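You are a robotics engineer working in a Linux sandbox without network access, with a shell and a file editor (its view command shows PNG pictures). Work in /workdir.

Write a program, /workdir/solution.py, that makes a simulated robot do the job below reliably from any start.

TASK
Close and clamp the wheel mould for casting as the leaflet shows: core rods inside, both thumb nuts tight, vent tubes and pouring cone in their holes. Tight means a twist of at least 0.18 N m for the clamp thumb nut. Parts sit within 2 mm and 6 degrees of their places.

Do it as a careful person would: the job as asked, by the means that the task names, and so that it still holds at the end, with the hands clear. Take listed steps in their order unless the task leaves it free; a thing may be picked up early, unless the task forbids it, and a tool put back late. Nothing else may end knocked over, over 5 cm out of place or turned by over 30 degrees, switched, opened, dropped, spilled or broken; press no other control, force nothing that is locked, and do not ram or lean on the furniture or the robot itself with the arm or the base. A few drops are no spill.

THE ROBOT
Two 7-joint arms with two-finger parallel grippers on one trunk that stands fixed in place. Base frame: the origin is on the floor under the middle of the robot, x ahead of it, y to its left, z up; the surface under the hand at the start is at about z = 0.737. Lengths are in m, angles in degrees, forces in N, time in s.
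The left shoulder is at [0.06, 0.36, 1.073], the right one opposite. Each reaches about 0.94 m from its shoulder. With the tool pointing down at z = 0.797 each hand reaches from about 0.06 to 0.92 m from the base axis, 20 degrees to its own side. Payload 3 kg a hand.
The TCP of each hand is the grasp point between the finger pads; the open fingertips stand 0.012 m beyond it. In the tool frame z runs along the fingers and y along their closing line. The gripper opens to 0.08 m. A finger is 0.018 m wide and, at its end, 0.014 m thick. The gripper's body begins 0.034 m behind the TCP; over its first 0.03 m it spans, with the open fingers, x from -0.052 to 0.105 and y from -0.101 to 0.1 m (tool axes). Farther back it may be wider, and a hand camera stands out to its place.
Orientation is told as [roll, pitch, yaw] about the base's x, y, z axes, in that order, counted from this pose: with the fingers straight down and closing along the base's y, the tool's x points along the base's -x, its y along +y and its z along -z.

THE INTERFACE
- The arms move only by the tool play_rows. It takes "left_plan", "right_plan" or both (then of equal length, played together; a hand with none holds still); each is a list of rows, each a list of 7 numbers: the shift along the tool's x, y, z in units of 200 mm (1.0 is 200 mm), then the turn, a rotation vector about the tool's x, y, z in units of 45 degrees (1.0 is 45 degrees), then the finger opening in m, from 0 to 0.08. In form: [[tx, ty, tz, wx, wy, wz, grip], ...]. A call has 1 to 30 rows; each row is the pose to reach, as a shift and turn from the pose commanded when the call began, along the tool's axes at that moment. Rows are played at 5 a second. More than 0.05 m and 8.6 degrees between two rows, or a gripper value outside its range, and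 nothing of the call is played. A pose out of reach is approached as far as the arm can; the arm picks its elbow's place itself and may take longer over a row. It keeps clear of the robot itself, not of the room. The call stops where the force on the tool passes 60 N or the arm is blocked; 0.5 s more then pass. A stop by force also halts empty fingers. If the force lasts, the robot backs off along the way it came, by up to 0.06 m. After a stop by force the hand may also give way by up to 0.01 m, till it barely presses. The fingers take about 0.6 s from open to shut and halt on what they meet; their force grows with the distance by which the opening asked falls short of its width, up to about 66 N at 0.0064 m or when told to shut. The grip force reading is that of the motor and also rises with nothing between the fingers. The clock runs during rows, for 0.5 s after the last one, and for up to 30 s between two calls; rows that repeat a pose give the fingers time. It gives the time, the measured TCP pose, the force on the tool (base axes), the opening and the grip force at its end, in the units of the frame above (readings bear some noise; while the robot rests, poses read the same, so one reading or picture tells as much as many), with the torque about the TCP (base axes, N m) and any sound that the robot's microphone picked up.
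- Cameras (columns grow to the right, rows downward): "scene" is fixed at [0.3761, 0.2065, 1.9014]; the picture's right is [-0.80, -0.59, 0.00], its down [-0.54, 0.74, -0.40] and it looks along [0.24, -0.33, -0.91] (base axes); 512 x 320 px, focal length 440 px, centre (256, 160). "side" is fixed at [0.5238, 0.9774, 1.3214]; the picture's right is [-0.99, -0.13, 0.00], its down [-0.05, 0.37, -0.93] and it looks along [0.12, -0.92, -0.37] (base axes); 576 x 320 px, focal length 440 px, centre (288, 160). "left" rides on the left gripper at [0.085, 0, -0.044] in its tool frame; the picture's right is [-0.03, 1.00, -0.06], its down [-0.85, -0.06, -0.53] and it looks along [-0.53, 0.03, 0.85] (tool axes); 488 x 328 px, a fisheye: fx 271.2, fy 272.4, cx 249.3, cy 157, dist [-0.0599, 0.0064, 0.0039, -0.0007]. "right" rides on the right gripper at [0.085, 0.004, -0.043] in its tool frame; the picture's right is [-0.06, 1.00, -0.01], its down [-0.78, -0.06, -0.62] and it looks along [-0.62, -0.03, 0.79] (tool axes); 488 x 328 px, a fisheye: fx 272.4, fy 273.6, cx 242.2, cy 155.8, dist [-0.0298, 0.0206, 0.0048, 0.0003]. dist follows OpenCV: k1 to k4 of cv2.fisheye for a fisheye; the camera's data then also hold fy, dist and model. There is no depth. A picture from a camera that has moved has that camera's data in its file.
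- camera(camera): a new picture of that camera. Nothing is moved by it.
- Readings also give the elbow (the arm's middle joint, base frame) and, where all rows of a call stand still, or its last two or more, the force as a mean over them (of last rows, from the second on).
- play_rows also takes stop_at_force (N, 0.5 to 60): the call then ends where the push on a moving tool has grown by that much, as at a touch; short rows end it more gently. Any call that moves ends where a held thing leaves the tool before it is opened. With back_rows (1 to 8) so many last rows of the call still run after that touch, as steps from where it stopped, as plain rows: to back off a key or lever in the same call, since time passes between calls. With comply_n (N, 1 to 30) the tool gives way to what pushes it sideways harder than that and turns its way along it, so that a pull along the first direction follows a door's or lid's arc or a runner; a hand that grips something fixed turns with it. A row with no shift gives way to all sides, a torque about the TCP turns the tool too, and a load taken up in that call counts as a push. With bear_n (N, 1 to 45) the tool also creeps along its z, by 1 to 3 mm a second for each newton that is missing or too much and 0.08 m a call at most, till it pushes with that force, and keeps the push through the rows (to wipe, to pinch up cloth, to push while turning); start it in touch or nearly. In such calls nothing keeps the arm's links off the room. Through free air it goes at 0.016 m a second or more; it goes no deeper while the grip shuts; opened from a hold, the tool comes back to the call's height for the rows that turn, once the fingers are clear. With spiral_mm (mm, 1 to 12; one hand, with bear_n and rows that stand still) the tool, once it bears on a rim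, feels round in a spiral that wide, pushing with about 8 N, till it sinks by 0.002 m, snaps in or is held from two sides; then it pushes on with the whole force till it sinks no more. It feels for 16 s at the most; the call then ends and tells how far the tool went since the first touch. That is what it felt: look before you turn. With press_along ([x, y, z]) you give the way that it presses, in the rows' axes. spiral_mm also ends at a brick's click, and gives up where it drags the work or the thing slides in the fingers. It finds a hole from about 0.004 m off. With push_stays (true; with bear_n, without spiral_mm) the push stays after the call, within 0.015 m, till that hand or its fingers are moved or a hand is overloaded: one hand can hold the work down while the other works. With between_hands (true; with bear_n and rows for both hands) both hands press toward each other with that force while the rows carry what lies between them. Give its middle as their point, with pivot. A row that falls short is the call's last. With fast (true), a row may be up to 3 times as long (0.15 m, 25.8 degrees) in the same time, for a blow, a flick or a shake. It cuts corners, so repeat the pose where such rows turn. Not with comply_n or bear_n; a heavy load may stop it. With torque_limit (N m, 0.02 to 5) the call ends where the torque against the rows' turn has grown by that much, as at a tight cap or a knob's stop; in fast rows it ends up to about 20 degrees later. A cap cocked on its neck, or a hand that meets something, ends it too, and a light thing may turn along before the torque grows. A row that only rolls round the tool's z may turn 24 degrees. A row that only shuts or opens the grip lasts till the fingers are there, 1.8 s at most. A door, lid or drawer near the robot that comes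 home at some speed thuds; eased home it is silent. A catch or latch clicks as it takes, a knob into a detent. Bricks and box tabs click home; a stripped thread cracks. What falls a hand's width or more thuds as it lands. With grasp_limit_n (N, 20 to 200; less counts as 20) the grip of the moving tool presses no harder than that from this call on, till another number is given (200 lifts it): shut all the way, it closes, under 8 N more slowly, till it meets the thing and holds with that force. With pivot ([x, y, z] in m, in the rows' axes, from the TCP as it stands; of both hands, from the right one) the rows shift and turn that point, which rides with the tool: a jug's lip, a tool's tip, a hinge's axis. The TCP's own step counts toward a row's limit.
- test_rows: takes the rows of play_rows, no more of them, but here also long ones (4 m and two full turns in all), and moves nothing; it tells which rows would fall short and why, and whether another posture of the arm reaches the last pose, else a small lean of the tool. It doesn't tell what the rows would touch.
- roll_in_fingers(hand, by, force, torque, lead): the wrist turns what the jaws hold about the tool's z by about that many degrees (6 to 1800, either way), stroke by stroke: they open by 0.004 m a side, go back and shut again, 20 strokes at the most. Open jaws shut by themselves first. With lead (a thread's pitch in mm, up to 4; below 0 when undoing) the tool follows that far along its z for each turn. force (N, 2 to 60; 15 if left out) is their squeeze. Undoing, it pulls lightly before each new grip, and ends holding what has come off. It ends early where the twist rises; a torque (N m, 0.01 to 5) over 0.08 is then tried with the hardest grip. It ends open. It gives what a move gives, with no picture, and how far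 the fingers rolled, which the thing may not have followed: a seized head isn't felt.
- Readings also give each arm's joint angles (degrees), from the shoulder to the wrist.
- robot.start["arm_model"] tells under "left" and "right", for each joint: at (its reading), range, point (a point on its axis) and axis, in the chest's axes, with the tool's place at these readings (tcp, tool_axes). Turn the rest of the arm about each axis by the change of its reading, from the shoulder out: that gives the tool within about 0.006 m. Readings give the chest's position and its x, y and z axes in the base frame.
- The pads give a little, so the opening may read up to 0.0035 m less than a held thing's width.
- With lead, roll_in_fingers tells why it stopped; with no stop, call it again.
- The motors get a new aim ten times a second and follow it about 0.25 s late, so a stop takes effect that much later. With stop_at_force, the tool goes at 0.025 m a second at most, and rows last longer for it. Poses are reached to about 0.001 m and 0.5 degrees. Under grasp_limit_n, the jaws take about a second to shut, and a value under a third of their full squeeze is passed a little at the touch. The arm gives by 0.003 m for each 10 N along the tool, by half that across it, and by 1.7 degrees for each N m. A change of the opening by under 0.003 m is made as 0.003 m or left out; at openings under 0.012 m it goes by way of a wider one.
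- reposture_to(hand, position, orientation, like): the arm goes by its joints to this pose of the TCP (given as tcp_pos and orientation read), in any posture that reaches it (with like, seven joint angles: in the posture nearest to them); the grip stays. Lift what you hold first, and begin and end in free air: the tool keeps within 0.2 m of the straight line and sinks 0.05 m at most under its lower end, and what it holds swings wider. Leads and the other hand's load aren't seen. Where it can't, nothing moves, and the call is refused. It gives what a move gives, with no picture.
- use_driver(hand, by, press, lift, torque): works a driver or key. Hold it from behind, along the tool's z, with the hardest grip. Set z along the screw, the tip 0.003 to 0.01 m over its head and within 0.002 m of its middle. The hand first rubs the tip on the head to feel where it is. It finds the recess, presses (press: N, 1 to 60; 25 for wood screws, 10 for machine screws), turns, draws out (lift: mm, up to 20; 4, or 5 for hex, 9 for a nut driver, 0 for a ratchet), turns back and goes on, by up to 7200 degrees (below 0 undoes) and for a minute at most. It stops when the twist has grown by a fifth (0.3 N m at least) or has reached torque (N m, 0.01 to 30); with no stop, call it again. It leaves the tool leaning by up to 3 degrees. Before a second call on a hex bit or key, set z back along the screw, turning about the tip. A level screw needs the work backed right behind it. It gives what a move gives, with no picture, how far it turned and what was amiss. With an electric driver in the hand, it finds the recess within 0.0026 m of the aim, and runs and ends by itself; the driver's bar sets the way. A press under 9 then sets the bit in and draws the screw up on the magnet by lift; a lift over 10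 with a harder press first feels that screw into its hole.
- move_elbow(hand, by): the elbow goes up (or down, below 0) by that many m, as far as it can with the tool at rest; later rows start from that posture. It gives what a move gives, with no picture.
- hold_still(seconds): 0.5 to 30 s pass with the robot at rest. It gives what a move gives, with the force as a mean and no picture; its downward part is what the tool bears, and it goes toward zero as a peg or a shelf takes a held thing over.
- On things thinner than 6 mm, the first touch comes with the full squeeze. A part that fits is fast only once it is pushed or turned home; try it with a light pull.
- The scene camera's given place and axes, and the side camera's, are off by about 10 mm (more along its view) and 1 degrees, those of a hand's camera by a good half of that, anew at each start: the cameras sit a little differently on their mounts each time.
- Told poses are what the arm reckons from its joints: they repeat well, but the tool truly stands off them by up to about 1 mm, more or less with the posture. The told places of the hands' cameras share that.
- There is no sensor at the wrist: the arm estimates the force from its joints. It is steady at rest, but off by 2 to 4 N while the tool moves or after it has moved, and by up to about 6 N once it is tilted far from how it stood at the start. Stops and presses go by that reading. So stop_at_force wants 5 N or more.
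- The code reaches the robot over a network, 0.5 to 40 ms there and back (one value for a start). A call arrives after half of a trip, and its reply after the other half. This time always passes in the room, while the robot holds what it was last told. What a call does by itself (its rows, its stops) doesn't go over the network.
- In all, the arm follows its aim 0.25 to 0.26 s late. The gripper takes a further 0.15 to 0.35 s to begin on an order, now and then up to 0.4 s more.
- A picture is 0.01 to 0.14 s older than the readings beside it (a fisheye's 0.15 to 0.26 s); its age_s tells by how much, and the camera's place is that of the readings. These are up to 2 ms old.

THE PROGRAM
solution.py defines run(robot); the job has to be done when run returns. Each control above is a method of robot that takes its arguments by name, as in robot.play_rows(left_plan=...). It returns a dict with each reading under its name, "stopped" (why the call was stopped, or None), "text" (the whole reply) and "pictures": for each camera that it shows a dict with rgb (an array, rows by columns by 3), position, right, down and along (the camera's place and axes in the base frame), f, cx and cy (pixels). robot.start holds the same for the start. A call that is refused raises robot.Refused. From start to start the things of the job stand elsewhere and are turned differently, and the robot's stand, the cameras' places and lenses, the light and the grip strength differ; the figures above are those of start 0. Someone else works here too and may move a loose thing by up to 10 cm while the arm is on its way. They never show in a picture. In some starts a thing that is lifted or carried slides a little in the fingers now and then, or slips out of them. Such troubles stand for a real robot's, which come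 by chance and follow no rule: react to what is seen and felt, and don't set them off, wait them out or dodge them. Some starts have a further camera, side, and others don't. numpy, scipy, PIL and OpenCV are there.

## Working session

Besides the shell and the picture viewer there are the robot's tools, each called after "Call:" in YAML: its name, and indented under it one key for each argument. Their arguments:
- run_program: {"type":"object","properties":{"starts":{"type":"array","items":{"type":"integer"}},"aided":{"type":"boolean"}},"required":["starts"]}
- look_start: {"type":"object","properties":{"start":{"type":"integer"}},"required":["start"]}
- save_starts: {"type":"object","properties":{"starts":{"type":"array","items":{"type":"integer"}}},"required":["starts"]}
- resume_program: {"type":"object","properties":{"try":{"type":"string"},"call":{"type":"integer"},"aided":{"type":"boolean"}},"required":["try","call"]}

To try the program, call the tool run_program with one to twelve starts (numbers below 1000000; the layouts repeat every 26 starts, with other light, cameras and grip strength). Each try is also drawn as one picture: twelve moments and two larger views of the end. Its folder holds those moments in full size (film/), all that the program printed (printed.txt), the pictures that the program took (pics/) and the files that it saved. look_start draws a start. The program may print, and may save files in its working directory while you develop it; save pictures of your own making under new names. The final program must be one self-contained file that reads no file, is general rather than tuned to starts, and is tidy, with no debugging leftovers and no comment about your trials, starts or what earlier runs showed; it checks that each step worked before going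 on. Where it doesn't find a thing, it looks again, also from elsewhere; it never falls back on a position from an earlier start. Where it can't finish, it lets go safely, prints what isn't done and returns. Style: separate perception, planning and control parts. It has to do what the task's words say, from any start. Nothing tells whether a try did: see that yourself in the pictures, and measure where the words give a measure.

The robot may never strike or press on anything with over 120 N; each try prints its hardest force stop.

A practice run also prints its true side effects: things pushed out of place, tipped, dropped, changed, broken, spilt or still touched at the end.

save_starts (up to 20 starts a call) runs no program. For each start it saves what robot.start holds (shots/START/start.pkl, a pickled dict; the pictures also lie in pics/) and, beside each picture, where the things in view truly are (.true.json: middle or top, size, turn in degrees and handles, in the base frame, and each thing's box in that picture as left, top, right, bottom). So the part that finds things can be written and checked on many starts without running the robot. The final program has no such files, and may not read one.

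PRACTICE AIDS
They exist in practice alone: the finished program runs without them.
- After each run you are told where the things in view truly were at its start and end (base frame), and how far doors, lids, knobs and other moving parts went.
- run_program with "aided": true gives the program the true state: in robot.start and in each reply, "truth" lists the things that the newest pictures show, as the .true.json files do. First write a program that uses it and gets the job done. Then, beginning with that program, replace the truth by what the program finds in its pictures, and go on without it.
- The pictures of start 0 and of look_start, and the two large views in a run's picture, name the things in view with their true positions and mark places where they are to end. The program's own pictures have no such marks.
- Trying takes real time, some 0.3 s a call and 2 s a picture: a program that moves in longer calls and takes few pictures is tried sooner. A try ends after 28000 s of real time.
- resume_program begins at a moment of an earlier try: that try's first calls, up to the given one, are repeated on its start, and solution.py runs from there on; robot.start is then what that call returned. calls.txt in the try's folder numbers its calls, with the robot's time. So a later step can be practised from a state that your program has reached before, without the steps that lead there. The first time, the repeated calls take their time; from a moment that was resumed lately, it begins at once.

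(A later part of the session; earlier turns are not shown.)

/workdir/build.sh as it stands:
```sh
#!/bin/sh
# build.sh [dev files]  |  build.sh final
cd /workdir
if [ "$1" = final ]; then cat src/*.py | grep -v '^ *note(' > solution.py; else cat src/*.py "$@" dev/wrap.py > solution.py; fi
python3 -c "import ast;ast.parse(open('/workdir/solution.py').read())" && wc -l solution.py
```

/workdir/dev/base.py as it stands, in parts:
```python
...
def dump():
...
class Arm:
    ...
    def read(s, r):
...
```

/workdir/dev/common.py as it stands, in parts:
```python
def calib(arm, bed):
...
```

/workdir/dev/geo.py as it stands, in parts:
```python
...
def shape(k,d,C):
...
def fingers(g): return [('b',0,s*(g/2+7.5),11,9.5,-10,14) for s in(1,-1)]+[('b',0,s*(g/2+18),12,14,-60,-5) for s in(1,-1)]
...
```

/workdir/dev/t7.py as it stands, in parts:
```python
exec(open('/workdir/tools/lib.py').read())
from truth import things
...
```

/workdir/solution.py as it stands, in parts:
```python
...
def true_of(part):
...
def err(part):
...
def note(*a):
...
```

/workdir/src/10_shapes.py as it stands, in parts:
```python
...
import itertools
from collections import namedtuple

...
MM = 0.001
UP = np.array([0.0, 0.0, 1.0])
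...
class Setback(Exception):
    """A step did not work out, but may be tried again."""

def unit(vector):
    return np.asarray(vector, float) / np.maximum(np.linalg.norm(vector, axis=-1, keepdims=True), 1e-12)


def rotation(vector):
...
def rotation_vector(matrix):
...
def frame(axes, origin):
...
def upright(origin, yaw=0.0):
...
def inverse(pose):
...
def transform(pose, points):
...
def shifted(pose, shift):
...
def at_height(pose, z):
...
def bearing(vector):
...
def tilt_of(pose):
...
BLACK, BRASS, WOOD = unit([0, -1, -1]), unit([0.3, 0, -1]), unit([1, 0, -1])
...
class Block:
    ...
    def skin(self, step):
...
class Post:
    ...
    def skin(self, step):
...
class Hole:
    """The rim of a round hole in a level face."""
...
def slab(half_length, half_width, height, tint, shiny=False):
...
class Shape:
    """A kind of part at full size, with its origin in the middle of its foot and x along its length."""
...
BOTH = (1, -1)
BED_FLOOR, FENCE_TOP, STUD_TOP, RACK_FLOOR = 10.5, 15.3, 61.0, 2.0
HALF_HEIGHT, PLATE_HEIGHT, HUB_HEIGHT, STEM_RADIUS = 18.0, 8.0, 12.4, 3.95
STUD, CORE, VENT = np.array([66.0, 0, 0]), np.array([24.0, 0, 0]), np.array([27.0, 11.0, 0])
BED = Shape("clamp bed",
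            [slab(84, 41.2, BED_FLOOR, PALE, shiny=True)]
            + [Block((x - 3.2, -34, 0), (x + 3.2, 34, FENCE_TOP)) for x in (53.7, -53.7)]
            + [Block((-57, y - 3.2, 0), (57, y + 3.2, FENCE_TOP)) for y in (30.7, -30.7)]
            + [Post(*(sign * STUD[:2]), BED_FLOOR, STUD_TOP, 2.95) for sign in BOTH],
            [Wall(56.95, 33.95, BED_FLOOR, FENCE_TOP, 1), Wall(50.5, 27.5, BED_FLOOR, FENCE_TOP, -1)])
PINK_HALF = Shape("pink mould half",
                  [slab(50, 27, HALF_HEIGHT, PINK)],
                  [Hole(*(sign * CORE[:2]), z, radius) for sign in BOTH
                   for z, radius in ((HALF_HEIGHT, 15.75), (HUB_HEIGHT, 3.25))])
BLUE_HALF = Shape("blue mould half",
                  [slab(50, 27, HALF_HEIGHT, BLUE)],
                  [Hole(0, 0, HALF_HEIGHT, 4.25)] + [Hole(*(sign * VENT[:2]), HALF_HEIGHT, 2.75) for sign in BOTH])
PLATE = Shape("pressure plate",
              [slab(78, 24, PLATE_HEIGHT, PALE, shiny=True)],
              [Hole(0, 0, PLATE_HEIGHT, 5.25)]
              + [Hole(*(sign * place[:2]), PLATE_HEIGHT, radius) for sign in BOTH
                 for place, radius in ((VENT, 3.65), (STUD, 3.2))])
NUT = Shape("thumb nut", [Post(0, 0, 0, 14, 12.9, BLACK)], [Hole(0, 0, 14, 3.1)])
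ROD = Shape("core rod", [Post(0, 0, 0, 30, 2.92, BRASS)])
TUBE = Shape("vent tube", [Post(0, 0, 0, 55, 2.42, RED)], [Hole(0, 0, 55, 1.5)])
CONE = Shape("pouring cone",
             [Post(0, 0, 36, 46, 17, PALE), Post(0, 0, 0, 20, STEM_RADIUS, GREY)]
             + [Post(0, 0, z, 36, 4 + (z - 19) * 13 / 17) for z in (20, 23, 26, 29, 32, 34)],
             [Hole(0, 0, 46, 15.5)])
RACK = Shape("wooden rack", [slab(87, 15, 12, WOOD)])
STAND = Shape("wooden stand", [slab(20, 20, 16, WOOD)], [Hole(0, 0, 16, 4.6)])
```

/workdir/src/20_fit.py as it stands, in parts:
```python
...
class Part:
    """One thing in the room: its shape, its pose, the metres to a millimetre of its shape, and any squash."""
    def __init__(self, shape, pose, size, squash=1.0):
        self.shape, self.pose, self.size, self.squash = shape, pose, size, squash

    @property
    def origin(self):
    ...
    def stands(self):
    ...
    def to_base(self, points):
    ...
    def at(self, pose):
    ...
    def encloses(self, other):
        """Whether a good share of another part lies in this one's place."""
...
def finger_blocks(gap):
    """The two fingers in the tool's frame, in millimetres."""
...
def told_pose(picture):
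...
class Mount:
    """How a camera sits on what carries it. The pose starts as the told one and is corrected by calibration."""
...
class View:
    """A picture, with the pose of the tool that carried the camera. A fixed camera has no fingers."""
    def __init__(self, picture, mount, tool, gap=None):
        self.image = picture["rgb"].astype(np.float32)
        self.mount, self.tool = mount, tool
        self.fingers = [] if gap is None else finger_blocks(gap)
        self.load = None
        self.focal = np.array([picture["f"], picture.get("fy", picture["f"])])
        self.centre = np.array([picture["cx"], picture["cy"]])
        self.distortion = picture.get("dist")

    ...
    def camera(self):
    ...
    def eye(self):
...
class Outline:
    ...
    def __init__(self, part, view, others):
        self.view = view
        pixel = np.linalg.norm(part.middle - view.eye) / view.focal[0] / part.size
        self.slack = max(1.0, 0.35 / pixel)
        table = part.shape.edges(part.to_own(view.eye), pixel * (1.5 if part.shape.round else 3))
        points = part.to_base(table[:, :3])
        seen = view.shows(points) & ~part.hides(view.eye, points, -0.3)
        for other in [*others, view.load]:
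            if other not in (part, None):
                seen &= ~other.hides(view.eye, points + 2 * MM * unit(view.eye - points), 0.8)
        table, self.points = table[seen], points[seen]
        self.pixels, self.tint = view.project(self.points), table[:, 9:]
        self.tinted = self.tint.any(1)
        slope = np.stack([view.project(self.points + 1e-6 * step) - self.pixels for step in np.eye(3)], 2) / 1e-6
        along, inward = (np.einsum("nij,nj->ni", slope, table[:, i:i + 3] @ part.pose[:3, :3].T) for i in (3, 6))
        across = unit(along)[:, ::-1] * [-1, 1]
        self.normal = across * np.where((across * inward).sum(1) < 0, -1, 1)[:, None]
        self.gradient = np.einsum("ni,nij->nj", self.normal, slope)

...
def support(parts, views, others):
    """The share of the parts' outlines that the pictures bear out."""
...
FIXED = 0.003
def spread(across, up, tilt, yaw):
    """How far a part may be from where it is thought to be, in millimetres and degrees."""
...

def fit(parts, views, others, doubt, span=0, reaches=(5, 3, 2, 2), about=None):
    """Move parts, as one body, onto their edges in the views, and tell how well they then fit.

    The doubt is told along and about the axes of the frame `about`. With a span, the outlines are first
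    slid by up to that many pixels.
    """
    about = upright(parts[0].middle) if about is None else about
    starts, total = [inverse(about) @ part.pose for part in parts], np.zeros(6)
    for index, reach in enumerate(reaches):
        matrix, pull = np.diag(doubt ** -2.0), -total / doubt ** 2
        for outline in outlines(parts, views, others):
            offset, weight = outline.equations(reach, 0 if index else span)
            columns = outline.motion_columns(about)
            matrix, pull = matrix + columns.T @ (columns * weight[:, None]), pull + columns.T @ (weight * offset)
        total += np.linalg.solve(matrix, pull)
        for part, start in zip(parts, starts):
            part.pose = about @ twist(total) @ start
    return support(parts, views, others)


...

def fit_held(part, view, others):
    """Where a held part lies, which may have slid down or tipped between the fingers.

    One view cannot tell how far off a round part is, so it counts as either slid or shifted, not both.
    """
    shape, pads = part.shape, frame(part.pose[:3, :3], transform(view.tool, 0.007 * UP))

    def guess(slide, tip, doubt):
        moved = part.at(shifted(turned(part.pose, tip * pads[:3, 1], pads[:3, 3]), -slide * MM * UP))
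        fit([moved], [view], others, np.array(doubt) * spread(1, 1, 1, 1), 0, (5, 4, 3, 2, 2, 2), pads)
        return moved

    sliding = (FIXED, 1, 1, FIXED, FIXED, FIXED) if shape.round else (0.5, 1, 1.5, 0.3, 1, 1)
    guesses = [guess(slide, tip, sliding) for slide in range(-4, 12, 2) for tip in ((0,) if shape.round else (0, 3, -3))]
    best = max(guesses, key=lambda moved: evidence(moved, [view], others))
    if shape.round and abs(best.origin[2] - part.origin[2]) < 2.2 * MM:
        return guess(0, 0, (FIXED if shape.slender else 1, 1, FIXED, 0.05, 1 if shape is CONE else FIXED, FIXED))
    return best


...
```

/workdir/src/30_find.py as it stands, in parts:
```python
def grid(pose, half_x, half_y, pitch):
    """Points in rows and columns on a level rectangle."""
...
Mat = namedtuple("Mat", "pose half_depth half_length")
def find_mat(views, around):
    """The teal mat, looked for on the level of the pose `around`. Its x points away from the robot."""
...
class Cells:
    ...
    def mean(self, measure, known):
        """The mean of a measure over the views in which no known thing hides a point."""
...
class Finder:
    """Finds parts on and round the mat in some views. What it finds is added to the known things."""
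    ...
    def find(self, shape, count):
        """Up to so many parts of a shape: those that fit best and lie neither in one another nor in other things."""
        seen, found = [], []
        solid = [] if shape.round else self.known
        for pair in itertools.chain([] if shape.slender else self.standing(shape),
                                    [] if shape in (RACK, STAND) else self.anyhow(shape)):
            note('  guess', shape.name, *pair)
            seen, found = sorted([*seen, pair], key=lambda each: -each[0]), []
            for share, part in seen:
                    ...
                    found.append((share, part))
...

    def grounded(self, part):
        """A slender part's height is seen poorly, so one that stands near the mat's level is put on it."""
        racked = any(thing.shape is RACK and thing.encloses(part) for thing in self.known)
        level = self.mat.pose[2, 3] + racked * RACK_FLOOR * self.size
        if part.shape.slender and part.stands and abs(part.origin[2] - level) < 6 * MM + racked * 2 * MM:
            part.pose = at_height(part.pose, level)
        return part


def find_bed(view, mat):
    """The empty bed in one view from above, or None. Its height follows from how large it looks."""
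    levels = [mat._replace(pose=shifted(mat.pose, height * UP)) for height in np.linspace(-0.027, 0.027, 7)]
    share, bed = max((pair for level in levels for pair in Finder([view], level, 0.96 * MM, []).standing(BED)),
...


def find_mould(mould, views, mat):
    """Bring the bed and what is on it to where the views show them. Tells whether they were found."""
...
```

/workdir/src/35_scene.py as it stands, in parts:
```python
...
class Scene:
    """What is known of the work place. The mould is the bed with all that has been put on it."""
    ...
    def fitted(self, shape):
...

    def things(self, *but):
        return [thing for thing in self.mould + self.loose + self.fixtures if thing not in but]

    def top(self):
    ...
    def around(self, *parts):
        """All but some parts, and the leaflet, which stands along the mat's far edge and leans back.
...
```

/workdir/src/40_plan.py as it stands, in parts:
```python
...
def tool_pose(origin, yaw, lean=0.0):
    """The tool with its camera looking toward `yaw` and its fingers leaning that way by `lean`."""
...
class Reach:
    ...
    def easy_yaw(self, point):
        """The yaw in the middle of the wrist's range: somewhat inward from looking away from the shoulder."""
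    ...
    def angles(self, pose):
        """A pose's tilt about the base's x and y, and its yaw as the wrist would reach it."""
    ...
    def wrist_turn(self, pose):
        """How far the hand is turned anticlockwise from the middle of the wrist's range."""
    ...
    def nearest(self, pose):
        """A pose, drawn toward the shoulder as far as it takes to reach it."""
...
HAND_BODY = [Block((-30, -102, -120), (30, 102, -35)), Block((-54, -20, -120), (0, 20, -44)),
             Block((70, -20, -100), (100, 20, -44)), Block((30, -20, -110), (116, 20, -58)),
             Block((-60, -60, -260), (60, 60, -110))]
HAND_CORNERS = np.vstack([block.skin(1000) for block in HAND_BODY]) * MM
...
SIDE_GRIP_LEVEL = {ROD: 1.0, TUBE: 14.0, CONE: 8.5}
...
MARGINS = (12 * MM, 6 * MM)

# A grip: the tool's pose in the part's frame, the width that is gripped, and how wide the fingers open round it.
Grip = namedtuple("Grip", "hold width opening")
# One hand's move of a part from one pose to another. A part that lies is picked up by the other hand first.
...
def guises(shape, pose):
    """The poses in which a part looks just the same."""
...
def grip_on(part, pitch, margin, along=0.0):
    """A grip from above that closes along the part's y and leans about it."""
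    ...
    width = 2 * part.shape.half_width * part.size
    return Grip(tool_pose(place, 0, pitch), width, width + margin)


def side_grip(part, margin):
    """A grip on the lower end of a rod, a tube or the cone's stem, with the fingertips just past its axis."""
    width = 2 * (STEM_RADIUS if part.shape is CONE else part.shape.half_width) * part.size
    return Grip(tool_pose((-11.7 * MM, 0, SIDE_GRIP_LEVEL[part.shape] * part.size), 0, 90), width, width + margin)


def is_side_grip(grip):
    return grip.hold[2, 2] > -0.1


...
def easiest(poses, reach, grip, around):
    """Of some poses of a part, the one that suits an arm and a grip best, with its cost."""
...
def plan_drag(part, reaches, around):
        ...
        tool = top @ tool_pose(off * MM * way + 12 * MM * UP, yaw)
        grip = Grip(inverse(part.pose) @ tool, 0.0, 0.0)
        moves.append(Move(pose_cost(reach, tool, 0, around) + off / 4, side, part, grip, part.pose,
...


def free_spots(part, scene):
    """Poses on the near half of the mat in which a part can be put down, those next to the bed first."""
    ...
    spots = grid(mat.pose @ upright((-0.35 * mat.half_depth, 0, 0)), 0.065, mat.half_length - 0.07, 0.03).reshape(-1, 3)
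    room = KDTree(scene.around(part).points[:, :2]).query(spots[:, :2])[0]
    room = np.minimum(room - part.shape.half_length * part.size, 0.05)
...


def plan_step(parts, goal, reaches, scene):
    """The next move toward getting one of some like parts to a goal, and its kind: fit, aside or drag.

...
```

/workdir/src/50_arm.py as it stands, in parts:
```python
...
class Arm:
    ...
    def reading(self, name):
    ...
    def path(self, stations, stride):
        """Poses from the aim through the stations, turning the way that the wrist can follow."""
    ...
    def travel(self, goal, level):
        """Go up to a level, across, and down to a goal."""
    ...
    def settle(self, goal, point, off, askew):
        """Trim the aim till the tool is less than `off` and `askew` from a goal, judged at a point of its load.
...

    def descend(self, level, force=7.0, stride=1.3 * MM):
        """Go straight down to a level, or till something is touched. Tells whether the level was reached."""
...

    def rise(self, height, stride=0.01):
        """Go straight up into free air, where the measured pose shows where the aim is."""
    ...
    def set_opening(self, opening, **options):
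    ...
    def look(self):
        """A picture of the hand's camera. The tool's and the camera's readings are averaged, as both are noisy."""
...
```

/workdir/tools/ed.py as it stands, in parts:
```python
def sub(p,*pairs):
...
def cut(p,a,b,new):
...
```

```bash
cd /workdir && cp -r src cache/src_0630 && python3 - <<'EOF'
import sys; sys.path.insert(0,'tools')
from ed import sub,cut
sub('src/20_fit.py',"        self.load = None\n","",
"""        for other in [*others, view.load]:
            if other not in (part, None):""","""        for other in others:
            if other is not part:""")
cut('src/30_find.py','    def grounded(self, part):','\n\ndef find_bed','''    def grounded(self, part):
        """A slender part's height is seen poorly, so one that stands in the rack or near the mat is put there."""
        if not part.shape.slender or tilt_of(part.pose) > 12:
            return part
        sunk = part.at(at_height(upright(part.middle), self.mat.pose[2, 3] + RACK_FLOOR * self.size))
        racked = any(thing.shape is RACK and thing.encloses(sunk) for thing in self.known)
        sunk.pose = sunk.pose if racked else at_height(sunk.pose, self.mat.pose[2, 3])
        if abs(part.origin[2] - sunk.origin[2]) > (15 if racked else 6) * MM:
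            return part
        fit([sunk], self.views, self.known, spread(2, FIXED, FIXED, FIXED))
        return sunk
''')
sub('src/40_plan.py',
'''# A grip: the tool's pose in the part's frame, the width that is gripped, and how wide the fingers open round it.
Grip = namedtuple("Grip", "hold width opening")''',
'''# A grip: the tool's pose and its way out in the part's frame, the width gripped, and the fingers' opening round it.
Grip = namedtuple("Grip", "hold way_out width opening")''',
"return Grip(tool_pose(place, 0, pitch), width, width + margin)","return Grip(tool_pose(place, 0, pitch), UP, width, width + margin)",
"    return Grip(tool_pose((-11.7 * MM, 0, SIDE_GRIP_LEVEL[part.shape] * part.size), 0, 90), width, width + margin)",
"    hold = tool_pose((-11.7 * MM, 0, SIDE_GRIP_LEVEL[part.shape] * part.size), 0, 90)\n    return Grip(hold, -hold[:3, 2], width, width + margin)",
"    return grip.hold[2, 2] > -0.1","    return grip.way_out[2] < 0.5",
"Grip(inverse(part.pose) @ tool, 0.0, 0.0)","Grip(inverse(part.pose) @ tool, part.pose[2, :3], 0.0, 0.0)")
cut('src/50_arm.py','    def descend(self','    def rise(self','''    def advance(self, shift, force=7.0, stride=1.3 * MM):
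        """Go straight on by a shift, or till something is touched. Tells how much of the way is left."""
        goal, way = shifted(self.aim, shift), unit(shift)
        if self.move(goal, stride=stride, stop_at_force=force):
            return 0.0
        left = (goal - self.aim)[:3, 3] @ way
        self.aim = shifted(goal, -left * way)
        return left

''')
EOF
cat > src/55_hand.py <<'EOF'


class Search:
    """Where a hole may lie against where it was seen. A camera judges less well along x, the way it looks."""

    def __init__(self):
        self.places = grid(np.eye(4), 3 * MM, 3 * MM, 0.1 * MM)
        self.chance = (1 + ((self.places / [0.9 * MM, 0.55 * MM, 1]) ** 2).sum(2)) ** -3

    def best(self):
        return self.places.reshape(-1, 3)[cv2.GaussianBlur(self.chance, (0, 0), 2.2).argmax()]

    def missed(self, place):
        distance = np.linalg.norm((self.places - place)[..., :2], axis=2)
        self.chance *= 1 - 0.95 * np.exp(-(distance / (0.38 * MM)) ** 4)


def least_rise(idle, loaded):
    """How far the latest torque readings surely lie over the idle ones, given their noise."""
    return max(np.mean(loaded[-count:]) - np.mean(idle) - 0.1 * np.sqrt(1 / count + 1 / len(idle))
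               for count in range(1, min(len(loaded), 12) + 1))


class Hand(Arm):
    """An arm that knows the scene and handles its parts. The load is told in the tool's frame."""

    THREAD_LEAD = 1.0 * MM / 360
    PECKS = 24
    CALIBRATION = ((30, 0, 160, 0, 0), (40, 0, 95, 0, 0), (60, 0, 105, 0, 25), (0, 0, 100, 0, -20),
                   (0, -20, 95, -30, 0), (0, 30, 95, 90, 0), (-20, 10, 95, 155, 0))

    def __init__(self, robot, side, readings, scene):
        super().__init__(robot, side, readings)
        self.scene, self.load, self.grip = scene, None, None

    def call(self, control, **arguments):
        reply = super().call(control, **arguments)
        if self.load and not self.opening and ("left the tool" in reply["text"] or not self.holds()):
            load, self.load = self.load, None
            raise Setback(f"the {load.shape.name} slipped out of the fingers")
        return reply

    def holds(self):
        return -4 * MM < self.gap - self.grip.width < 1.5 * MM and self.gap > 1.5 * MM

    def level(self, *tools):
        """The height at which the hand and its load pass over everything."""
        points = np.vstack([HAND_CORNERS, 0.014 * UP] + ([self.load.skin()] if self.load else []))
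        return self.scene.top() + 0.012 - min((points @ tool[2, :3]).min() for tool in tools)

    def over(self, tool):
        return self.reach.nearest(at_height(tool, max(tool[2, 3], self.level(tool))))

    def go(self, tool):
        self.travel(tool, self.level(self.aim, tool))

    def view_from(self, tool):
        self.go(self.over(tool))
        return self.look()

    def park(self):
        place = transform(self.scene.mat.pose, (-0.28, 0.38 * self.reach.outward, 0.22))
        if np.linalg.norm(place - self.aim[:3, 3]) > 0.04:
            self.go(tool_pose(place, 0))

    def calibrate(self, bed, size_doubt):
        """Look at the bed from many sides, to learn how the camera sits."""
        views, inward, self.mount.pose = [], -self.reach.outward, self.told_mounts[0]
        for ahead, aside, height, yaw, lean in self.CALIBRATION:
            place = bed.origin + np.array([ahead, aside * inward, height]) * MM
            views.append(self.view_from(tool_pose(place, yaw * inward, lean)))
            calibrate(bed, views, 30, (8, 6, 4, 3, 2, 2), size_doubt)
        share = calibrate(bed, views, 0, (2, 2, 2), size_doubt)
        note(self.side, 'calibrated', round(share, 2), bed.origin / MM, bed.size / MM, err(bed))
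        if share < 0.5:
            raise Setback(f"the {self.side} camera does not show the bed clearly")

    def measure_mould(self, tool):
        """Find the mould anew, as it slides easily, from over the pose in which the hand will work on it."""
        scene, views = self.scene, []
        for height, span in ((0.03, 14), (0.0, 0)):
            views.append(self.view_from(shifted(self.over(tool), height * UP)))
            share = fit(scene.mould, views, scene.things(), spread(5, 0.4, 0.02, 4), span, (8, 5, 3, 2, 2))
        if share < 0.4:
            raise Setback("the mould is not where it was")
        for part in scene.mould:
            if not part.shape.round:
                fit([part], views, scene.things(), spread(0.3, 0.1, 0.02, 0.3), 0, (2, 2))
        note('  mould', round(share, 2), *[(p.shape.name[:4], err(p)) for p in scene.mould if not p.shape.round])
        return views

    def locate(self, part, grip):
        """Look at a loose part from two places, side by side over it."""
        tool, start = self.over(part.pose @ grip.hold), part.pose
        views = [self.view_from(shifted(tool, aside * tool[:3, 1])) for aside in (0.045, -0.045)]
        share = fit([part], views, self.scene.things(), doubt_of(part, 3), 8)
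        note('  located', round(share, 2), err(part), (part.origin - start[:3, 3]) / MM)
        if share < 0.4 or np.linalg.norm(part.origin - start[:3, 3]) > 0.012:
            raise Setback(f"the {part.shape.name} is not where it was")
        return views

    def close_on(self, part, force):
        self.set_opening(0, grasp_limit_n=force)
        if not self.holds():
            raise Mishap(f"the fingers missed the {part.shape.name}")

    def reach_in(self, tool, way_out, beyond=0.0):
        """Go straight in to a pose. Going `beyond` it sets the fingertips on what a part lies on."""
        length = (self.aim - tool)[:3, 3] @ way_out
        left = self.advance(-(length + beyond) * way_out, stride=(2 if beyond else 4) * MM)
        note('  reached', round(left / MM, 1), self.reading('contact_force'))
        if left > (beyond + 2.5 * MM if beyond else MM):
            raise Mishap(f"the {self.side} hand touched something on its way in")
        self.move(self.aim)

    def grasp(self, part, grip):
        """Close the fingers on a part, looking at it again and again on the way there."""
        views, things, self.grip = self.locate(part, grip), self.scene.things(), grip
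        way_out = part.pose[:3, :3] @ grip.way_out
        clear = (((part.skin() - (part.pose @ grip.hold)[:3, 3]) @ way_out).max() + 0.022) * way_out
        self.set_opening(grip.opening)
        self.go(shifted(part.pose @ grip.hold, clear))
        views.append(self.look())
        fit([part], views, things, doubt_of(part, 1), 0, (3, 2, 2))
        note('  hover', round(support([part], views[-1:], things), 2), err(part))
        if support([part], views[-1:], things) < 0.3:
            raise Setback(f"the {part.shape.name} is not where it was")
        tool = part.pose @ grip.hold
        self.settle(shifted(tool, clear), tool[:3, 3] + clear, 0.4 * MM, 0.4)
        self.reach_in(tool, way_out, 4 * MM * is_side_grip(grip))
        fit([part], views + [self.look()], things, doubt_of(part, 1), 0, (2, 2))
        self.close_on(part, 20 if part.shape in RUBBER else 40)
        note('  gripped', err(part), round(self.gap / MM, 1), round(grip.width / MM, 1), self.reading('gripper_force'), self.reading('contact_force'))
        self.load = part.at(inverse(self.pose) @ part.pose)
        if part.shape in RUBBER:
            self.load.squash = min(self.gap / grip.width, 1.0)

    def take(self, move):
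        """Grip a loose part and lift it."""
        move.part.pose = move.start
        self.grasp(move.part, move.grip)
        self.scene.loose.remove(move.part)
        self.rise(0.02, 4 * MM)

    def present(self):
        """Hold the load upright from the side, before the middle of the mat. Tells the part and the hand's body."""
        spot = self.scene.mat.pose @ upright((-0.17, 0, 0), -90 * self.reach.outward)
        self.go(self.over(spot @ inverse(self.load.pose)))
        body = Shape("hand", HAND_BODY + finger_blocks(self.gap))
        return self.load.at(self.pose @ self.load.pose), Part(body, self.pose, MM)

    def take_over(self, giver, grip):
        """Take from above what the other hand holds from the side."""
        part, body = giver.present()
        part.pose = part.pose @ upright((0, 0, 0), TAKER_YAW * giver.reach.outward)
        self.scene.fixtures.append(body)
        try:
            self.grasp(part, grip)
        except Setback:
            self.let_go()
            self.park()
            raise
        finally:
            self.scene.fixtures.remove(body)
        giver.let_go(-0.08 * giver.aim[:3, 2])
        giver.park()

    def drag(self, move):
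        """Slide a part along under the shut fingers."""
        move.part.pose = move.start
        self.locate(move.part, move.grip)
        self.grip = move.grip
        self.set_opening(0)
        self.go(shifted(move.part.pose @ move.grip.hold, 0.008 * UP))
        if not self.advance(-0.014 * UP):
            raise Mishap(f"the fingers missed the {move.part.shape.name}")
        bearing_down = shifted(self.aim, -2.5 * MM * UP)
        self.move(bearing_down, rest=2)
        note('  drag', self.reading('contact_force'))
        self.advance((move.goal - move.start)[:3, 3], 20.0, 3 * MM)
        note('  dragged', self.reading('contact_force'))
        self.let_go()

    def check_load(self):
        """See how the load lies in the fingers. Tells the view."""
        load, view, things = self.load, self.look(), self.scene.things()
        part = fit_held(load.at(view.tool @ load.pose), view, things)
        note('  in hand', round(support([part], [view], things), 2), (inverse(load.pose) @ inverse(view.tool) @ part.pose)[:3, 3] / MM, rotation_vector((inverse(load.pose) @ inverse(view.tool) @ part.pose)[:3, :3]), err(part), round(self.gap / MM, 1), 'mould', round(support(self.scene.mould, [view], things + [part]), 2))
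        load.pose = inverse(view.tool) @ part.pose
        return view

    def press(self, seat):
        """Lower the load toward its seat till it goes no farther. Tells how far over the seat it stands."""
        height = np.inf
        for force in (7.0, 10.0, 10.0, 10.0):
            self.advance(((seat @ inverse(self.load.pose) - self.aim)[2, 3] - 0.01) * UP, force)
            before, height = height, (self.pose @ self.load.pose - seat)[2, 3]
            note('    down', (self.pose @ self.load.pose - seat)[:3, 3] / MM, self.reading('contact_force'))
            if before - height < 0.7 * MM or height < 0.7 * MM or self.load.shape is NUT:
                break
        return height

    def insert(self, seat, depth):
        """Put the load into a seat that it enters `depth` higher, by lifting it and trying beside each miss."""
        scene, search, load = self.scene, Search(), self.load
        clear = (depth + (4 if load.shape.round else 3) * MM) * UP
        self.go(shifted(seat @ inverse(load.pose), clear + 0.012 * UP))
        for _ in range(self.PECKS):
            view = self.check_load()
            if support(scene.mould, [view], [*scene.things(), load.at(view.tool @ load.pose)]) < 0.2:
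                raise Setback("the mould is not where it was")
            tool = seat @ inverse(load.pose)
            axes = rotation(self.reach.angles(tool)[2] * UP)
            above = shifted(tool, clear + axes @ search.best())
            self.move(shifted(above, 5 * MM * UP), above, stride=4 * MM, rest=1)
            self.settle(above, seat[:3, 3] + clear, 0.2 * MM, 0.6 if load.shape.round else 0.15)
            note('   peck', _, search.best()[:2] / MM, ((self.pose @ self.load.pose - seat)[:3, 3] @ axes)[:2] / MM, 'depth', round(depth / MM, 1))
            if self.press(seat) < (4.5 if load.shape.round else 2.2) * MM:
                return
            search.missed((self.pose @ load.pose - seat)[:3, 3] @ axes)
            self.move(at_height(self.aim, max(above[2, 3], self.aim[2, 3] + 3 * MM)), stride=4 * MM, rest=3)
        raise Setback(f"the {load.shape.name} would not go in")

    def let_go(self, back=None):
        """Open the fingers, draw back if that is asked, and lift the hand. Tells where the load was left."""
        load, self.load = self.load, None
        part = load and Part(load.shape, self.pose @ load.pose, load.size)
        if self.grip:
            self.set_opening(self.grip.opening)
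        if back is not None:
            self.move(shifted(self.aim, back), stride=0.01)
        self.rise(max(self.level(self.aim) - self.aim[2, 3], 0.005))
        self.opening, self.grip = 0.08, None
        return part

    def set_down(self, spot):
        """Put the load down on the mat, in the pose of a spot."""
        spot = shifted(spot, (self.scene.floor - self.load.at(spot).skin()[:, 2].min()) * UP)
        self.go(shifted(spot @ inverse(self.load.pose), 0.015 * UP))
        if not is_side_grip(self.grip):
            self.check_load()
        self.move(shifted(spot @ inverse(self.load.pose), 0.008 * UP), rest=1)
        self.press(spot)
        self.scene.loose.append(self.let_go())

    def roll(self, by, lead=0.0, **options):
        """Turn the tool clockwise about its own axis, sinking by `lead` for each degree."""
        turns = np.linspace(0, by, int(abs(by) / 22) + 2)[1:]
        return self.play([self.aim @ upright(lead * turn * UP, turn) for turn in turns], **options)

    def screw(self, nut, turn):
        """Turn a free-running nut that lies between the fingers, stroke by stroke. The fingers end open."""
        while turn > 0:
            if self.opening:
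                self.roll(self.reach.wrist_turn(self.aim) - 90)
                self.close_on(nut, 30)
            stroke = np.clip(self.reach.wrist_turn(self.aim) + 90, 0, turn)
            free = self.roll(stroke, self.THREAD_LEAD, torque_limit=0.4)
            note('    stroke', round(stroke), free, self.reading('wrist_torque')[2], self.reading('contact_force'), true_of(nut)['foot_top_z'])
            self.set_opening(self.grip.opening)
            turn = turn - stroke if free else 0

    def straddle(self, part, grip):
        """Bring the open fingers round a part of the mould."""
        self.grip = grip
        self.set_opening(grip.opening)
        self.go(shifted(part.pose @ grip.hold, 0.025 * UP))
        self.reach_in(part.pose @ grip.hold, UP)

    def tighten(self, nut, twist):
        """Turn a nut in short strokes till it surely resists with a twist, and then a little more."""
        idle, loaded, tight = [], [], 0
        for _ in range(24):
            idle.append(self.reading("wrist_torque")[2])
            self.close_on(nut, 200)
            turn, firm = 0, False
            while turn < 60 and not firm:
                self.roll(20, self.THREAD_LEAD / 2)
                loaded.append(self.reading("wrist_torque")[2])
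                turn, firm = turn + 20, loaded[-1] - np.mean(idle) > 2.5 * twist
            note('    tight', np.array(idle[-2:]), np.array(loaded[-turn // 20:]), self.reading('gripper_force'), true_of(nut)['yaw'], true_of(nut)['foot_top_z'], true_of(self.scene.bed)['yaw'])
            self.set_opening(self.grip.opening)
            idle.append(self.reading("wrist_torque")[2])
            tight += least_rise(idle, loaded) > twist
            if tight >= (1 if firm else 3):
                return
            self.roll(-turn)
        raise Setback("a thumb nut does not get tight")
EOF
cat > src/60_job.py <<'EOF'


# ======================================================================================================
# The job
# ======================================================================================================

# A step of the leaflet: the part, the part that takes it, the place of its foot there, and the level where it enters.
Step = namedtuple("Step", "shape host seat entry")
CLOSING = [Step(PINK_HALF, BED, (0, 0, BED_FLOOR), FENCE_TOP),
           *[Step(ROD, PINK_HALF, (*sign * CORE[:2], CORE_FLOOR), HUB_HEIGHT) for sign in BOTH],
           Step(BLUE_HALF, PINK_HALF, (0, 0, HALF_HEIGHT), CORE_FLOOR + ROD.height),
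           Step(PLATE, BED, (0, 0, BED_FLOOR + 2 * HALF_HEIGHT), STUD_TOP),
           *[Step(NUT, BED, (*sign * STUD[:2], STUD_TOP - 1), STUD_TOP) for sign in BOTH]]
VENTING = [*[Step(TUBE, BLUE_HALF, (*sign * VENT[:2], VENT_FLOOR), HALF_HEIGHT + PLATE_HEIGHT) for sign in BOTH],
           Step(CONE, BLUE_HALF, (0, 0, VENT_FLOOR), HALF_HEIGHT + PLATE_HEIGHT)]

# Rounds of views for each hand: how far ahead of the mat's middle, how far out, and turned how far outward.
ROUNDS = (((-0.08, 0.08, 0), (0.08, 0.06, -90), (0.05, 0.27, -90), (-0.08, 0.27, 0)),
          ((-0.19, 0.05, -20), (0.02, 0.02, -160), (0.0, 0.17, 45), (-0.04, 0.24, -140), (-0.17, 0.33, 20)),
          ((-0.13, 0.0, -70), (0.04, 0.0, -30), (0.08, 0.15, -150), (-0.13, 0.17, 50), (-0.02, 0.38, -60)))
TABLE_HEIGHT = 0.737
TIGHT = 0.18
TAKER_YAW = 90


class Job:
    """The tasks in their order. After a setback the hands are freed and everything is looked at again."""

    SETBACKS_A_TASK = 7

    def __init__(self, robot):
        self.robot, readings = robot, dict(robot.start)
        self.scene = Scene(Mat(upright((0.65, 0, TABLE_HEIGHT + 0.008)), 0.15, 0.35))
        self.hands = {side: Hand(robot, side, readings, self.scene) for side in ("left", "right")}
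        self.reaches = {side: hand.reach for side, hand in self.hands.items()}
        self.other_rounds = itertools.cycle(ROUNDS[1:])
        self.placed, self.done = {}, set()
        self.tasks = {(self.free_hands,): "free the hands", (self.find_work,): "find the clamp bed",
                      (self.survey,): "find the parts"}
        for step in CLOSING + VENTING:
            self.tasks[self.fit_part, step] = f"fit the {step.shape.name}"
            if step.shape is NUT:
                self.tasks[self.run_down, step] = "run the thumb nut down"
            if step is CLOSING[-1]:
                self.tasks[(self.clamp,)] = "tighten both thumb nuts"
        self.tasks[(self.inspect,)] = "check the finished mould"

    def use(self, side):
        """One hand, with the other out of its way."""
        for hand in self.hands.values():
            if hand.side != side:
                hand.park()
        return self.hands[side]

    def sides_by_distance(self, point):
        return sorted(self.hands, key=lambda side: np.linalg.norm(point - self.reaches[side].shoulder))

    def free_hands(self):
        """Lift the hands clear, and put down what one of them still holds."""
        for hand in sorted(self.hands.values(), key=lambda each: bool(each.load)):
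            if hand.load:
                self.use(hand.side).set_down(plan_put_down(hand.load, hand.grip, hand.reach, self.scene))
            elif hand.grip:
                hand.let_go()

    def find_work(self):
        """Find the mat and the bed, and calibrate both hands on the bed so that they agree there."""
        scene, picture = self.scene, self.robot.camera(camera="scene")["pictures"]["scene"]
        views = [View(picture, Mount(told_pose(picture)), np.eye(4))] + [hand.look() for hand in self.hands.values()]
        scene.mould, mat = [], find_mat(views, scene.mat.pose)
        scene.mat = mat or scene.mat
        for side, aside in (("left", 0.0), ("right", -0.12), ("left", 0.12)):
            view = self.use(side).view_from(tool_pose(transform(scene.mat.pose, (-0.07, aside, 0.18)), 0))
            bed = mat and find_bed(view, mat)
            if bed:
                break
        else:
            raise Setback("the clamp bed is not to be seen")
        scene.mould, (near, far) = [bed], self.sides_by_distance(bed.origin)
        self.use(near).calibrate(bed, 0.03)
        scene.mat = mat._replace(pose=at_height(mat.pose, bed.origin[2]))
        second, twin = self.use(far), bed.at(bed.pose)
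        second.calibrate(twin, 1e-5)
        second.offset = bed.origin - twin.origin
        second.aim = shifted(second.aim, second.offset)

    def survey(self):
        """Look over the whole mat for the mould and the loose parts, and from elsewhere if something is missing."""
        scene, views = self.scene, []
        wanted = Counter(step.shape for step in CLOSING + VENTING if step not in self.placed) + Counter([RACK, STAND])
        for poses in (ROUNDS[0], None):
            for side, (ahead, out, yaw) in itertools.product(self.hands, poses or next(self.other_rounds)):
                outward = self.reaches[side].outward
                pose = scene.mat.pose @ tool_pose((ahead, out * outward, 0.176), yaw * outward)
                views.append(self.use(side).view_from(pose))
            scene.mat = find_mat(views, scene.mat.pose) or scene.mat
            mould_seen = find_mould(scene.mould, views, scene.mat)
            if mould_seen:
                found = Finder(views, scene.mat, scene.bed.size, scene.mould).find_all(wanted)
                scene.fixtures = [part for part in found if part.shape in (RACK, STAND)]
                scene.loose = [part for part in found if part not in scene.fixtures]
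                note('survey', len(found), wanted.total(), *[(p.shape.name[-4:], err(p)) for p in scene.loose])
                if len(found) == wanted.total():
                    return
        if not mould_seen:
            raise Setback("the mould is not to be seen")

    def fetch(self, step):
        """Take a step's part in a grip that suits its seat. Tells the hand and the seat's pose."""
        scene = self.scene
        host = scene.fitted(step.host)[0]
        for _ in range(6):
            parts = [part for part in scene.loose if part.shape is step.shape]
            if not parts:
                raise Setback(f"the {step.shape.name} is not to be seen")
            kind, move = plan_step(parts, scene.seat(step), self.reaches, scene)
            note('=====', step.shape.name, move.part.shape.name, kind, move.side, round(move.cost, 1), 'handover' if move.pickup else self.reaches[move.side].angles(move.start @ move.grip.hold).round(), self.reaches[move.side].angles(move.goal @ move.grip.hold).round())
            hand, seat = self.use(move.side), inverse(host.pose) @ move.goal
            if kind == "drag":
                hand.drag(move)
                self.survey()
                continue
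            if kind == "fit":
                hand.measure_mould(move.goal @ move.grip.hold)
            if move.pickup:
                self.use(move.pickup.side).take(move.pickup)
                hand.take_over(self.hands[move.pickup.side], move.grip)
            else:
                hand.take(move)
            if kind == "fit":
                return hand, host.pose @ seat
            hand.set_down(move.goal)
        raise Setback(f"the {step.shape.name} cannot be taken")

    def accept(self, step, part, views):
        """Count a part to the mould if the views show it in its seat. Tells whether they do."""
        if is_there(part, views, self.scene.mould):
            self.scene.mould.append(part)
            self.placed[step] = part
        return step in self.placed

    def strike_out(self, step):
        """Take back a step whose part is found missing."""
        self.scene.mould.remove(self.placed.pop(step))
        self.done -= {(self.fit_part, step), (self.run_down, step)}
        raise Setback(f"the {step.shape.name} is not in its place")

    def fit_part(self, step):
        """Put a part into its seat, unless it has got there already, and see that it is there."""
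        scene = self.scene
        part = Part(step.shape, scene.seat(step), scene.bed.size)
        for loose in scene.loose:
            if loose.shape is step.shape and np.linalg.norm(loose.middle - part.middle) < 3 * MM:
                hand = self.use(self.sides_by_distance(part.origin)[0])
                if self.accept(step, part, hand.measure_mould(tool_pose(part.origin, 0))):
                    scene.loose.remove(loose)
                    return
        hand, part.pose = self.fetch(step)
        hand.insert(part.pose, (step.entry - step.seat[2]) * part.size)
        if step.shape is NUT:
            hand.screw(part, 720)
            part.pose = at_height(part.pose, (hand.pose @ hand.load.pose)[2, 3])
        hand.let_go()
        views = [hand.view_from(hand.aim)]
        fit([*scene.mould, part], views, [*scene.things(), part], spread(5, 0.1, 0.02, 4), 14, (8, 5, 3, 2, 2))
        if not self.accept(step, part, views):
            raise Setback(f"the {step.shape.name} is not in its place")

    def run_down(self, step):
        """Run a nut down to just over the plate."""
        scene, nut = self.scene, self.placed[step]
        hand = self.use("left" if nut.origin[1] > scene.bed.origin[1] else "right")
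        nut.pose = upright(nut.origin, hand.reach.easy_yaw(nut.origin))
        grip = grip_on(nut, 0, MARGINS[0])
        for _ in range(3):
            views = hand.measure_mould(nut.pose @ grip.hold)
            nut.pose = at_height(frame(nut.pose[:3, :3], scene.seat(step)[:3, 3]), nut.origin[2])
            share = fit([nut], views, scene.things(), spread(FIXED, 3, FIXED, FIXED), 8)
            play = nut.origin[2] - scene.fitted(PLATE)[0].to_base(PLATE_HEIGHT * UP)[2]
            note('  nut over plate', round(share, 2), round(play / MM, 2), err(nut), true_of(nut)['foot_top_z'])
            if share < 0.35:
                self.strike_out(step)
            if play < 1.3 * MM:
                return
            hand.straddle(nut, grip)
            hand.screw(nut, (play - 0.6 * MM) / hand.THREAD_LEAD)
            nut.pose = at_height(nut.pose, (hand.pose @ inverse(grip.hold))[2, 3])
            hand.let_go()
        raise Setback("a thumb nut does not run down")

    def clamp(self):
        """Tighten the nuts by turns, each while the other hand holds the far end of the plate."""
        scene = self.scene
        plate = scene.fitted(PLATE)[0]
        for side, other_side in (("right", "left"), ("left", "right"), ("right", "left")):
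            worker, helper = self.hands[side], self.use(other_side)
            nut = max(scene.fitted(NUT), key=lambda part: part.origin[1] * worker.reach.outward)
            plate.pose = max(guises(PLATE, plate.pose), key=lambda pose: pose[:3, 0] @ (nut.origin - plate.origin))
            helper.measure_mould(tool_pose(plate.origin, bearing(plate.pose[:3, 0])))
            helper.straddle(plate, grip_on(plate, 30, 2 * MARGINS[0], -68))
            helper.close_on(plate, 40)
            nut.pose = upright(nut.origin, bearing(-plate.pose[:3, 0]) + 30)
            note('===== tighten', side, err(nut), round(helper.gap / MM, 1))
            worker.straddle(nut, grip_on(nut, 0, MARGINS[0]))
            worker.tighten(nut, TIGHT)
            worker.let_go()
            worker.park()
            helper.let_go()

    def inspect(self):
        """See that the tubes and the cone still stand in their holes."""
        bed = self.scene.bed
        views = self.use(self.sides_by_distance(bed.origin)[0]).measure_mould(tool_pose(bed.origin - (0.02, 0, 0), 0))
        for step in VENTING:
            if not is_there(self.placed[step], views, self.scene.mould):
                self.strike_out(step)

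    def pending(self):
        return [task for task in self.tasks if task not in self.done]

    def attempt(self, action, *arguments):
        """Do something, and tell whether it worked."""
        try:
            action(*arguments)
        except (Setback, self.robot.Refused) as setback:
            print(f"Setback: {setback}.")
            note('SETBACK', setback)
            self.scene.mishaps += isinstance(setback, Mishap)
            return False
        return True

    def work(self):
        """Do the tasks, till all are done or one has failed too often."""
        setbacks = Counter()
        while self.pending() and max(setbacks.values(), default=0) < self.SETBACKS_A_TASK:
            task = self.pending()[0]
            if self.attempt(*task):
                self.done.add(task)
            else:
                setbacks[task] += 1
                self.done -= {(self.free_hands,), (self.survey,)}

    def withdraw(self):
        """Let go of everything and take both hands away."""
        if any(self.attempt(self.free_hands) for _ in range(3)):
            self.done.add((self.free_hands,))
        for hand in self.hands.values():
            self.attempt(hand.park)


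def run(robot):
    job = Job(robot)
    try:
        job.work()
    finally:
        job.withdraw()
    left = [job.tasks[task] for task in job.pending()]
    print(f"Not done: {', '.join(left)}." if left else "The mould is closed and clamped, with its tubes and cone in.")
EOF
python3 - <<'EOF'
import sys; sys.path.insert(0,'/workdir/tools')
from ed import sub,cut
sub('src/10_shapes.py',"from collections import namedtuple","from collections import Counter, namedtuple",
'''def unit(vector):''','''class Mishap(Setback):
    """A grip came to nothing."""


def unit(vector):''',
"HALF_HEIGHT, PLATE_HEIGHT, HUB_HEIGHT, STEM_RADIUS = 18.0, 8.0, 12.4, 3.95","HALF_HEIGHT, HUB_HEIGHT, CORE_FLOOR, VENT_FLOOR, PLATE_HEIGHT, STEM_RADIUS = 18.0, 12.4, 2.8, 8.3, 8.0, 3.95",
'''STAND = Shape("wooden stand", [slab(20, 20, 16, WOOD)], [Hole(0, 0, 16, 4.6)])
''','''STAND = Shape("wooden stand", [slab(20, 20, 16, WOOD)], [Hole(0, 0, 16, 4.6)])
RUBBER = (PINK_HALF, BLUE_HALF)
''')
sub('src/20_fit.py','''def fit(parts, views''','''def doubt_of(part, doubt):
    """The spread of a loose part. One that stands keeps its level and stays upright."""
    if part.stands and not part.held:
        return spread(doubt, 0.2 + 0.1 * doubt, 0.05, FIXED if part.shape.round else doubt)
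    return spread(doubt, doubt, 1.5 * doubt, 1.5 * doubt)


def fit(parts, views''',
'''def fit_held(part''','''def is_there(part, views, others):
    """Whether the views show a part where it is thought to be."""
    seen, others = part.at(part.pose), [other for other in others if other is not part]
    share = fit([seen], views, others, spread(0.5, 3, 0.3, FIXED if part.shape.round else 0.5), 8)
    off, askew = seen.origin - part.origin, np.linalg.norm(rotation_vector((inverse(part.pose) @ seen.pose)[:3, :3]))
    note('  result', round(share, 2), off / MM, round(askew, 1), err(seen))
    return share > 0.35 and np.linalg.norm(off[:2]) < 2 * MM and abs(off[2]) < 2.5 * MM and askew < 4


def fit_held(part''',
"        self.shape, self.pose, self.size, self.squash = shape, pose, size, squash\n","        self.shape, self.pose, self.size, self.squash = shape, pose, size, squash\n        self.held = False\n")
sub('src/55_hand.py',"        self.scene.fixtures.append(body)\n","        part.held = True\n        self.scene.fixtures.append(body)\n")
sub('src/30_find.py','''    def grounded(self''','''    def find_all(self, wanted):
        """As many parts of each shape as are wanted and can be found. The large ones come first: they hide others."""
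        order = (BLUE_HALF, PINK_HALF, RACK, STAND, PLATE, NUT, CONE, TUBE, ROD)
        return [part for shape in order if wanted[shape] for part in self.find(shape, wanted[shape])]

    def grounded(self''',"            note('  guess', shape.name, *pair)\n","            note('  guess', shape.name, pair[0], err(pair[1]))\n")
sub('src/35_scene.py','''    def things(self''','''    def seat(self, step):
        host = self.fitted(step.host)[0]
        return host.pose @ upright(np.multiply(step.seat, host.size))

    def things(self''')
sub('src/40_plan.py','''def plan_step(parts''','''def plan_put_down(load, grip, reach, scene):
    """Where a hand can get rid of its load. What is held from the side is laid flat."""
    lie = frame(rotation([0, 90 * is_side_grip(grip), 0]), (0, 0, 0)) @ upright(-grip.hold[2, 3] * is_side_grip(grip) * UP)
    for spot in free_spots(load, scene):
        poses = [shifted(pose @ lie, 3 * MM * UP) for pose in guises(load.shape, spot)]
        cost, pose = easiest(poses, reach, grip, scene.around())
        if cost < np.inf:
            return pose
    raise Setback(f"there is no room to put the {load.shape.name} down")


def plan_step(parts''',"room = KDTree(scene.around(part).points[:, :2])","room = KDTree(scene.around(part).points[:, :2])")
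sub('src/60_job.py','''            self.placed[step] = part
''','''            self.placed[step], self.scene.mishaps = part, 0
''')
EOF
python3 --version; ./build.sh; python3 -m pyflakes solution.py 2>&1 | head
```

```text
Python 3.13.15
1806 solution.py
python3.13: No module named pyflakes
```

```bash
cd /workdir && cat > tools/mkres.py <<'EOF'
"""mkres.py RUN -> dev/res.py with that run's calibration"""
exec(open('/workdir/tools/lib.py').read())
run=sys.argv[1]; d=glob.glob('/workdir/runs/%03d_start%s'%(int(run.split('_')[0]),run.split('_')[1]))[0]
if os.path.exists(d+'/calib.pkl'): mounts,off,pose,size,second=pickle.load(open(d+'/calib.pkl','rb'))
else: load(run); mounts,off,pose,size,second=pickle.load(open(f'/workdir/cache/{run}.pkl','rb'))
open('/workdir/dev/res.py','w').write(f'''

def resumed(robot, n, clamped=False):
    job = Job(robot); sc = job.scene
    for s, m in { {s:m.tolist() for s,m in mounts.items()} }.items(): job.hands[s].mount.pose = np.array(m)
    h = job.hands[{second!r}]; h.offset = np.array({off.tolist()}); h.aim = shifted(h.aim, h.offset)
    bed = Part(BED, np.array({pose.tolist()}), {float(size)}); sc.mould = [bed]
    sc.mat = Mat(upright(bed.origin, bearing(bed.pose[:3, 1] * np.sign(bed.pose[0, 1]))) @ upright((45 * bed.size, 0, 0)), 152 * bed.size, 346 * bed.size)
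    job.done.add((job.find_work,))
    for step in (CLOSING + VENTING)[:n]:
        p = Part(step.shape, sc.seat(step), bed.size)
        if step.shape is NUT: p.pose = shifted(p.pose, -5.5 * bed.size * UP); job.done.add((job.run_down, step))
        sc.mould.append(p); job.placed[step] = p; job.done.add((job.fit_part, step))
    if clamped: job.done.add((job.clamp,))
    return job
''')
EOF
cat >> dev/wrap.py <<'EOF'
_fw = Job.find_work
def _find_work(job):
    _fw(job); s = max(job.hands, key=lambda s: np.abs(job.hands[s].offset).sum())
    _pk.dump(({k: h.mount.pose for k, h in job.hands.items()}, job.hands[s].offset, job.scene.bed.pose, job.scene.bed.size, s), open('calib.pkl', 'wb'))
Job.find_work = _find_work
EOF
cat > dev/ex12.py <<'EOF'


def run(robot):
    job = resumed(robot, 1); sc = job.scene
    for g, t in (('left', 'right'), ('right', 'left')):
        giver, taker = job.use(g), job.hands[t]; giver.park()
        rod = Part(ROD, np.eye(4), sc.bed.size); sg, tg = side_grip(rod, .012), grip_on(rod, 0, .012)
        giver.set_opening(0.006); taker.set_opening(0.018)
        spot = sc.mat.pose @ upright((-0.17, 0, 0), -90 * giver.reach.outward)
        note('park', giver.reading('joint angles'))
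        giver.go(giver.over(spot @ sg.hold))
        note('giver', giver.pose[:3, 3], giver.reading('joint angles'), giver.reading('elbow'), giver.reading('contact_force'))
        held = giver.pose @ inverse(sg.hold)
        for yaw in (90, 180):
            tool = held @ upright((0, 0, 0), yaw * giver.reach.outward) @ tg.hold
            ok = job.attempt(taker.travel, shifted(tool, 0.06 * UP), tool[2, 3] + 0.06)
            left = taker.advance(-0.06 * UP, stride=4 * MM)
            note('taker', yaw, ok, left, (taker.pose - tool)[:3, 3] / MM, taker.reading('joint angles'))
            taker.look(); giver.look(); robot.camera(camera='scene')
            taker.rise(0.06)
        taker.park(); giver.park()
        note('park', giver.reading('joint angles'))
EOF
python3 tools/mkres.py 24_126 && ./build.sh dev/res.py dev/ex12.py
```

```text
1848 solution.py
```

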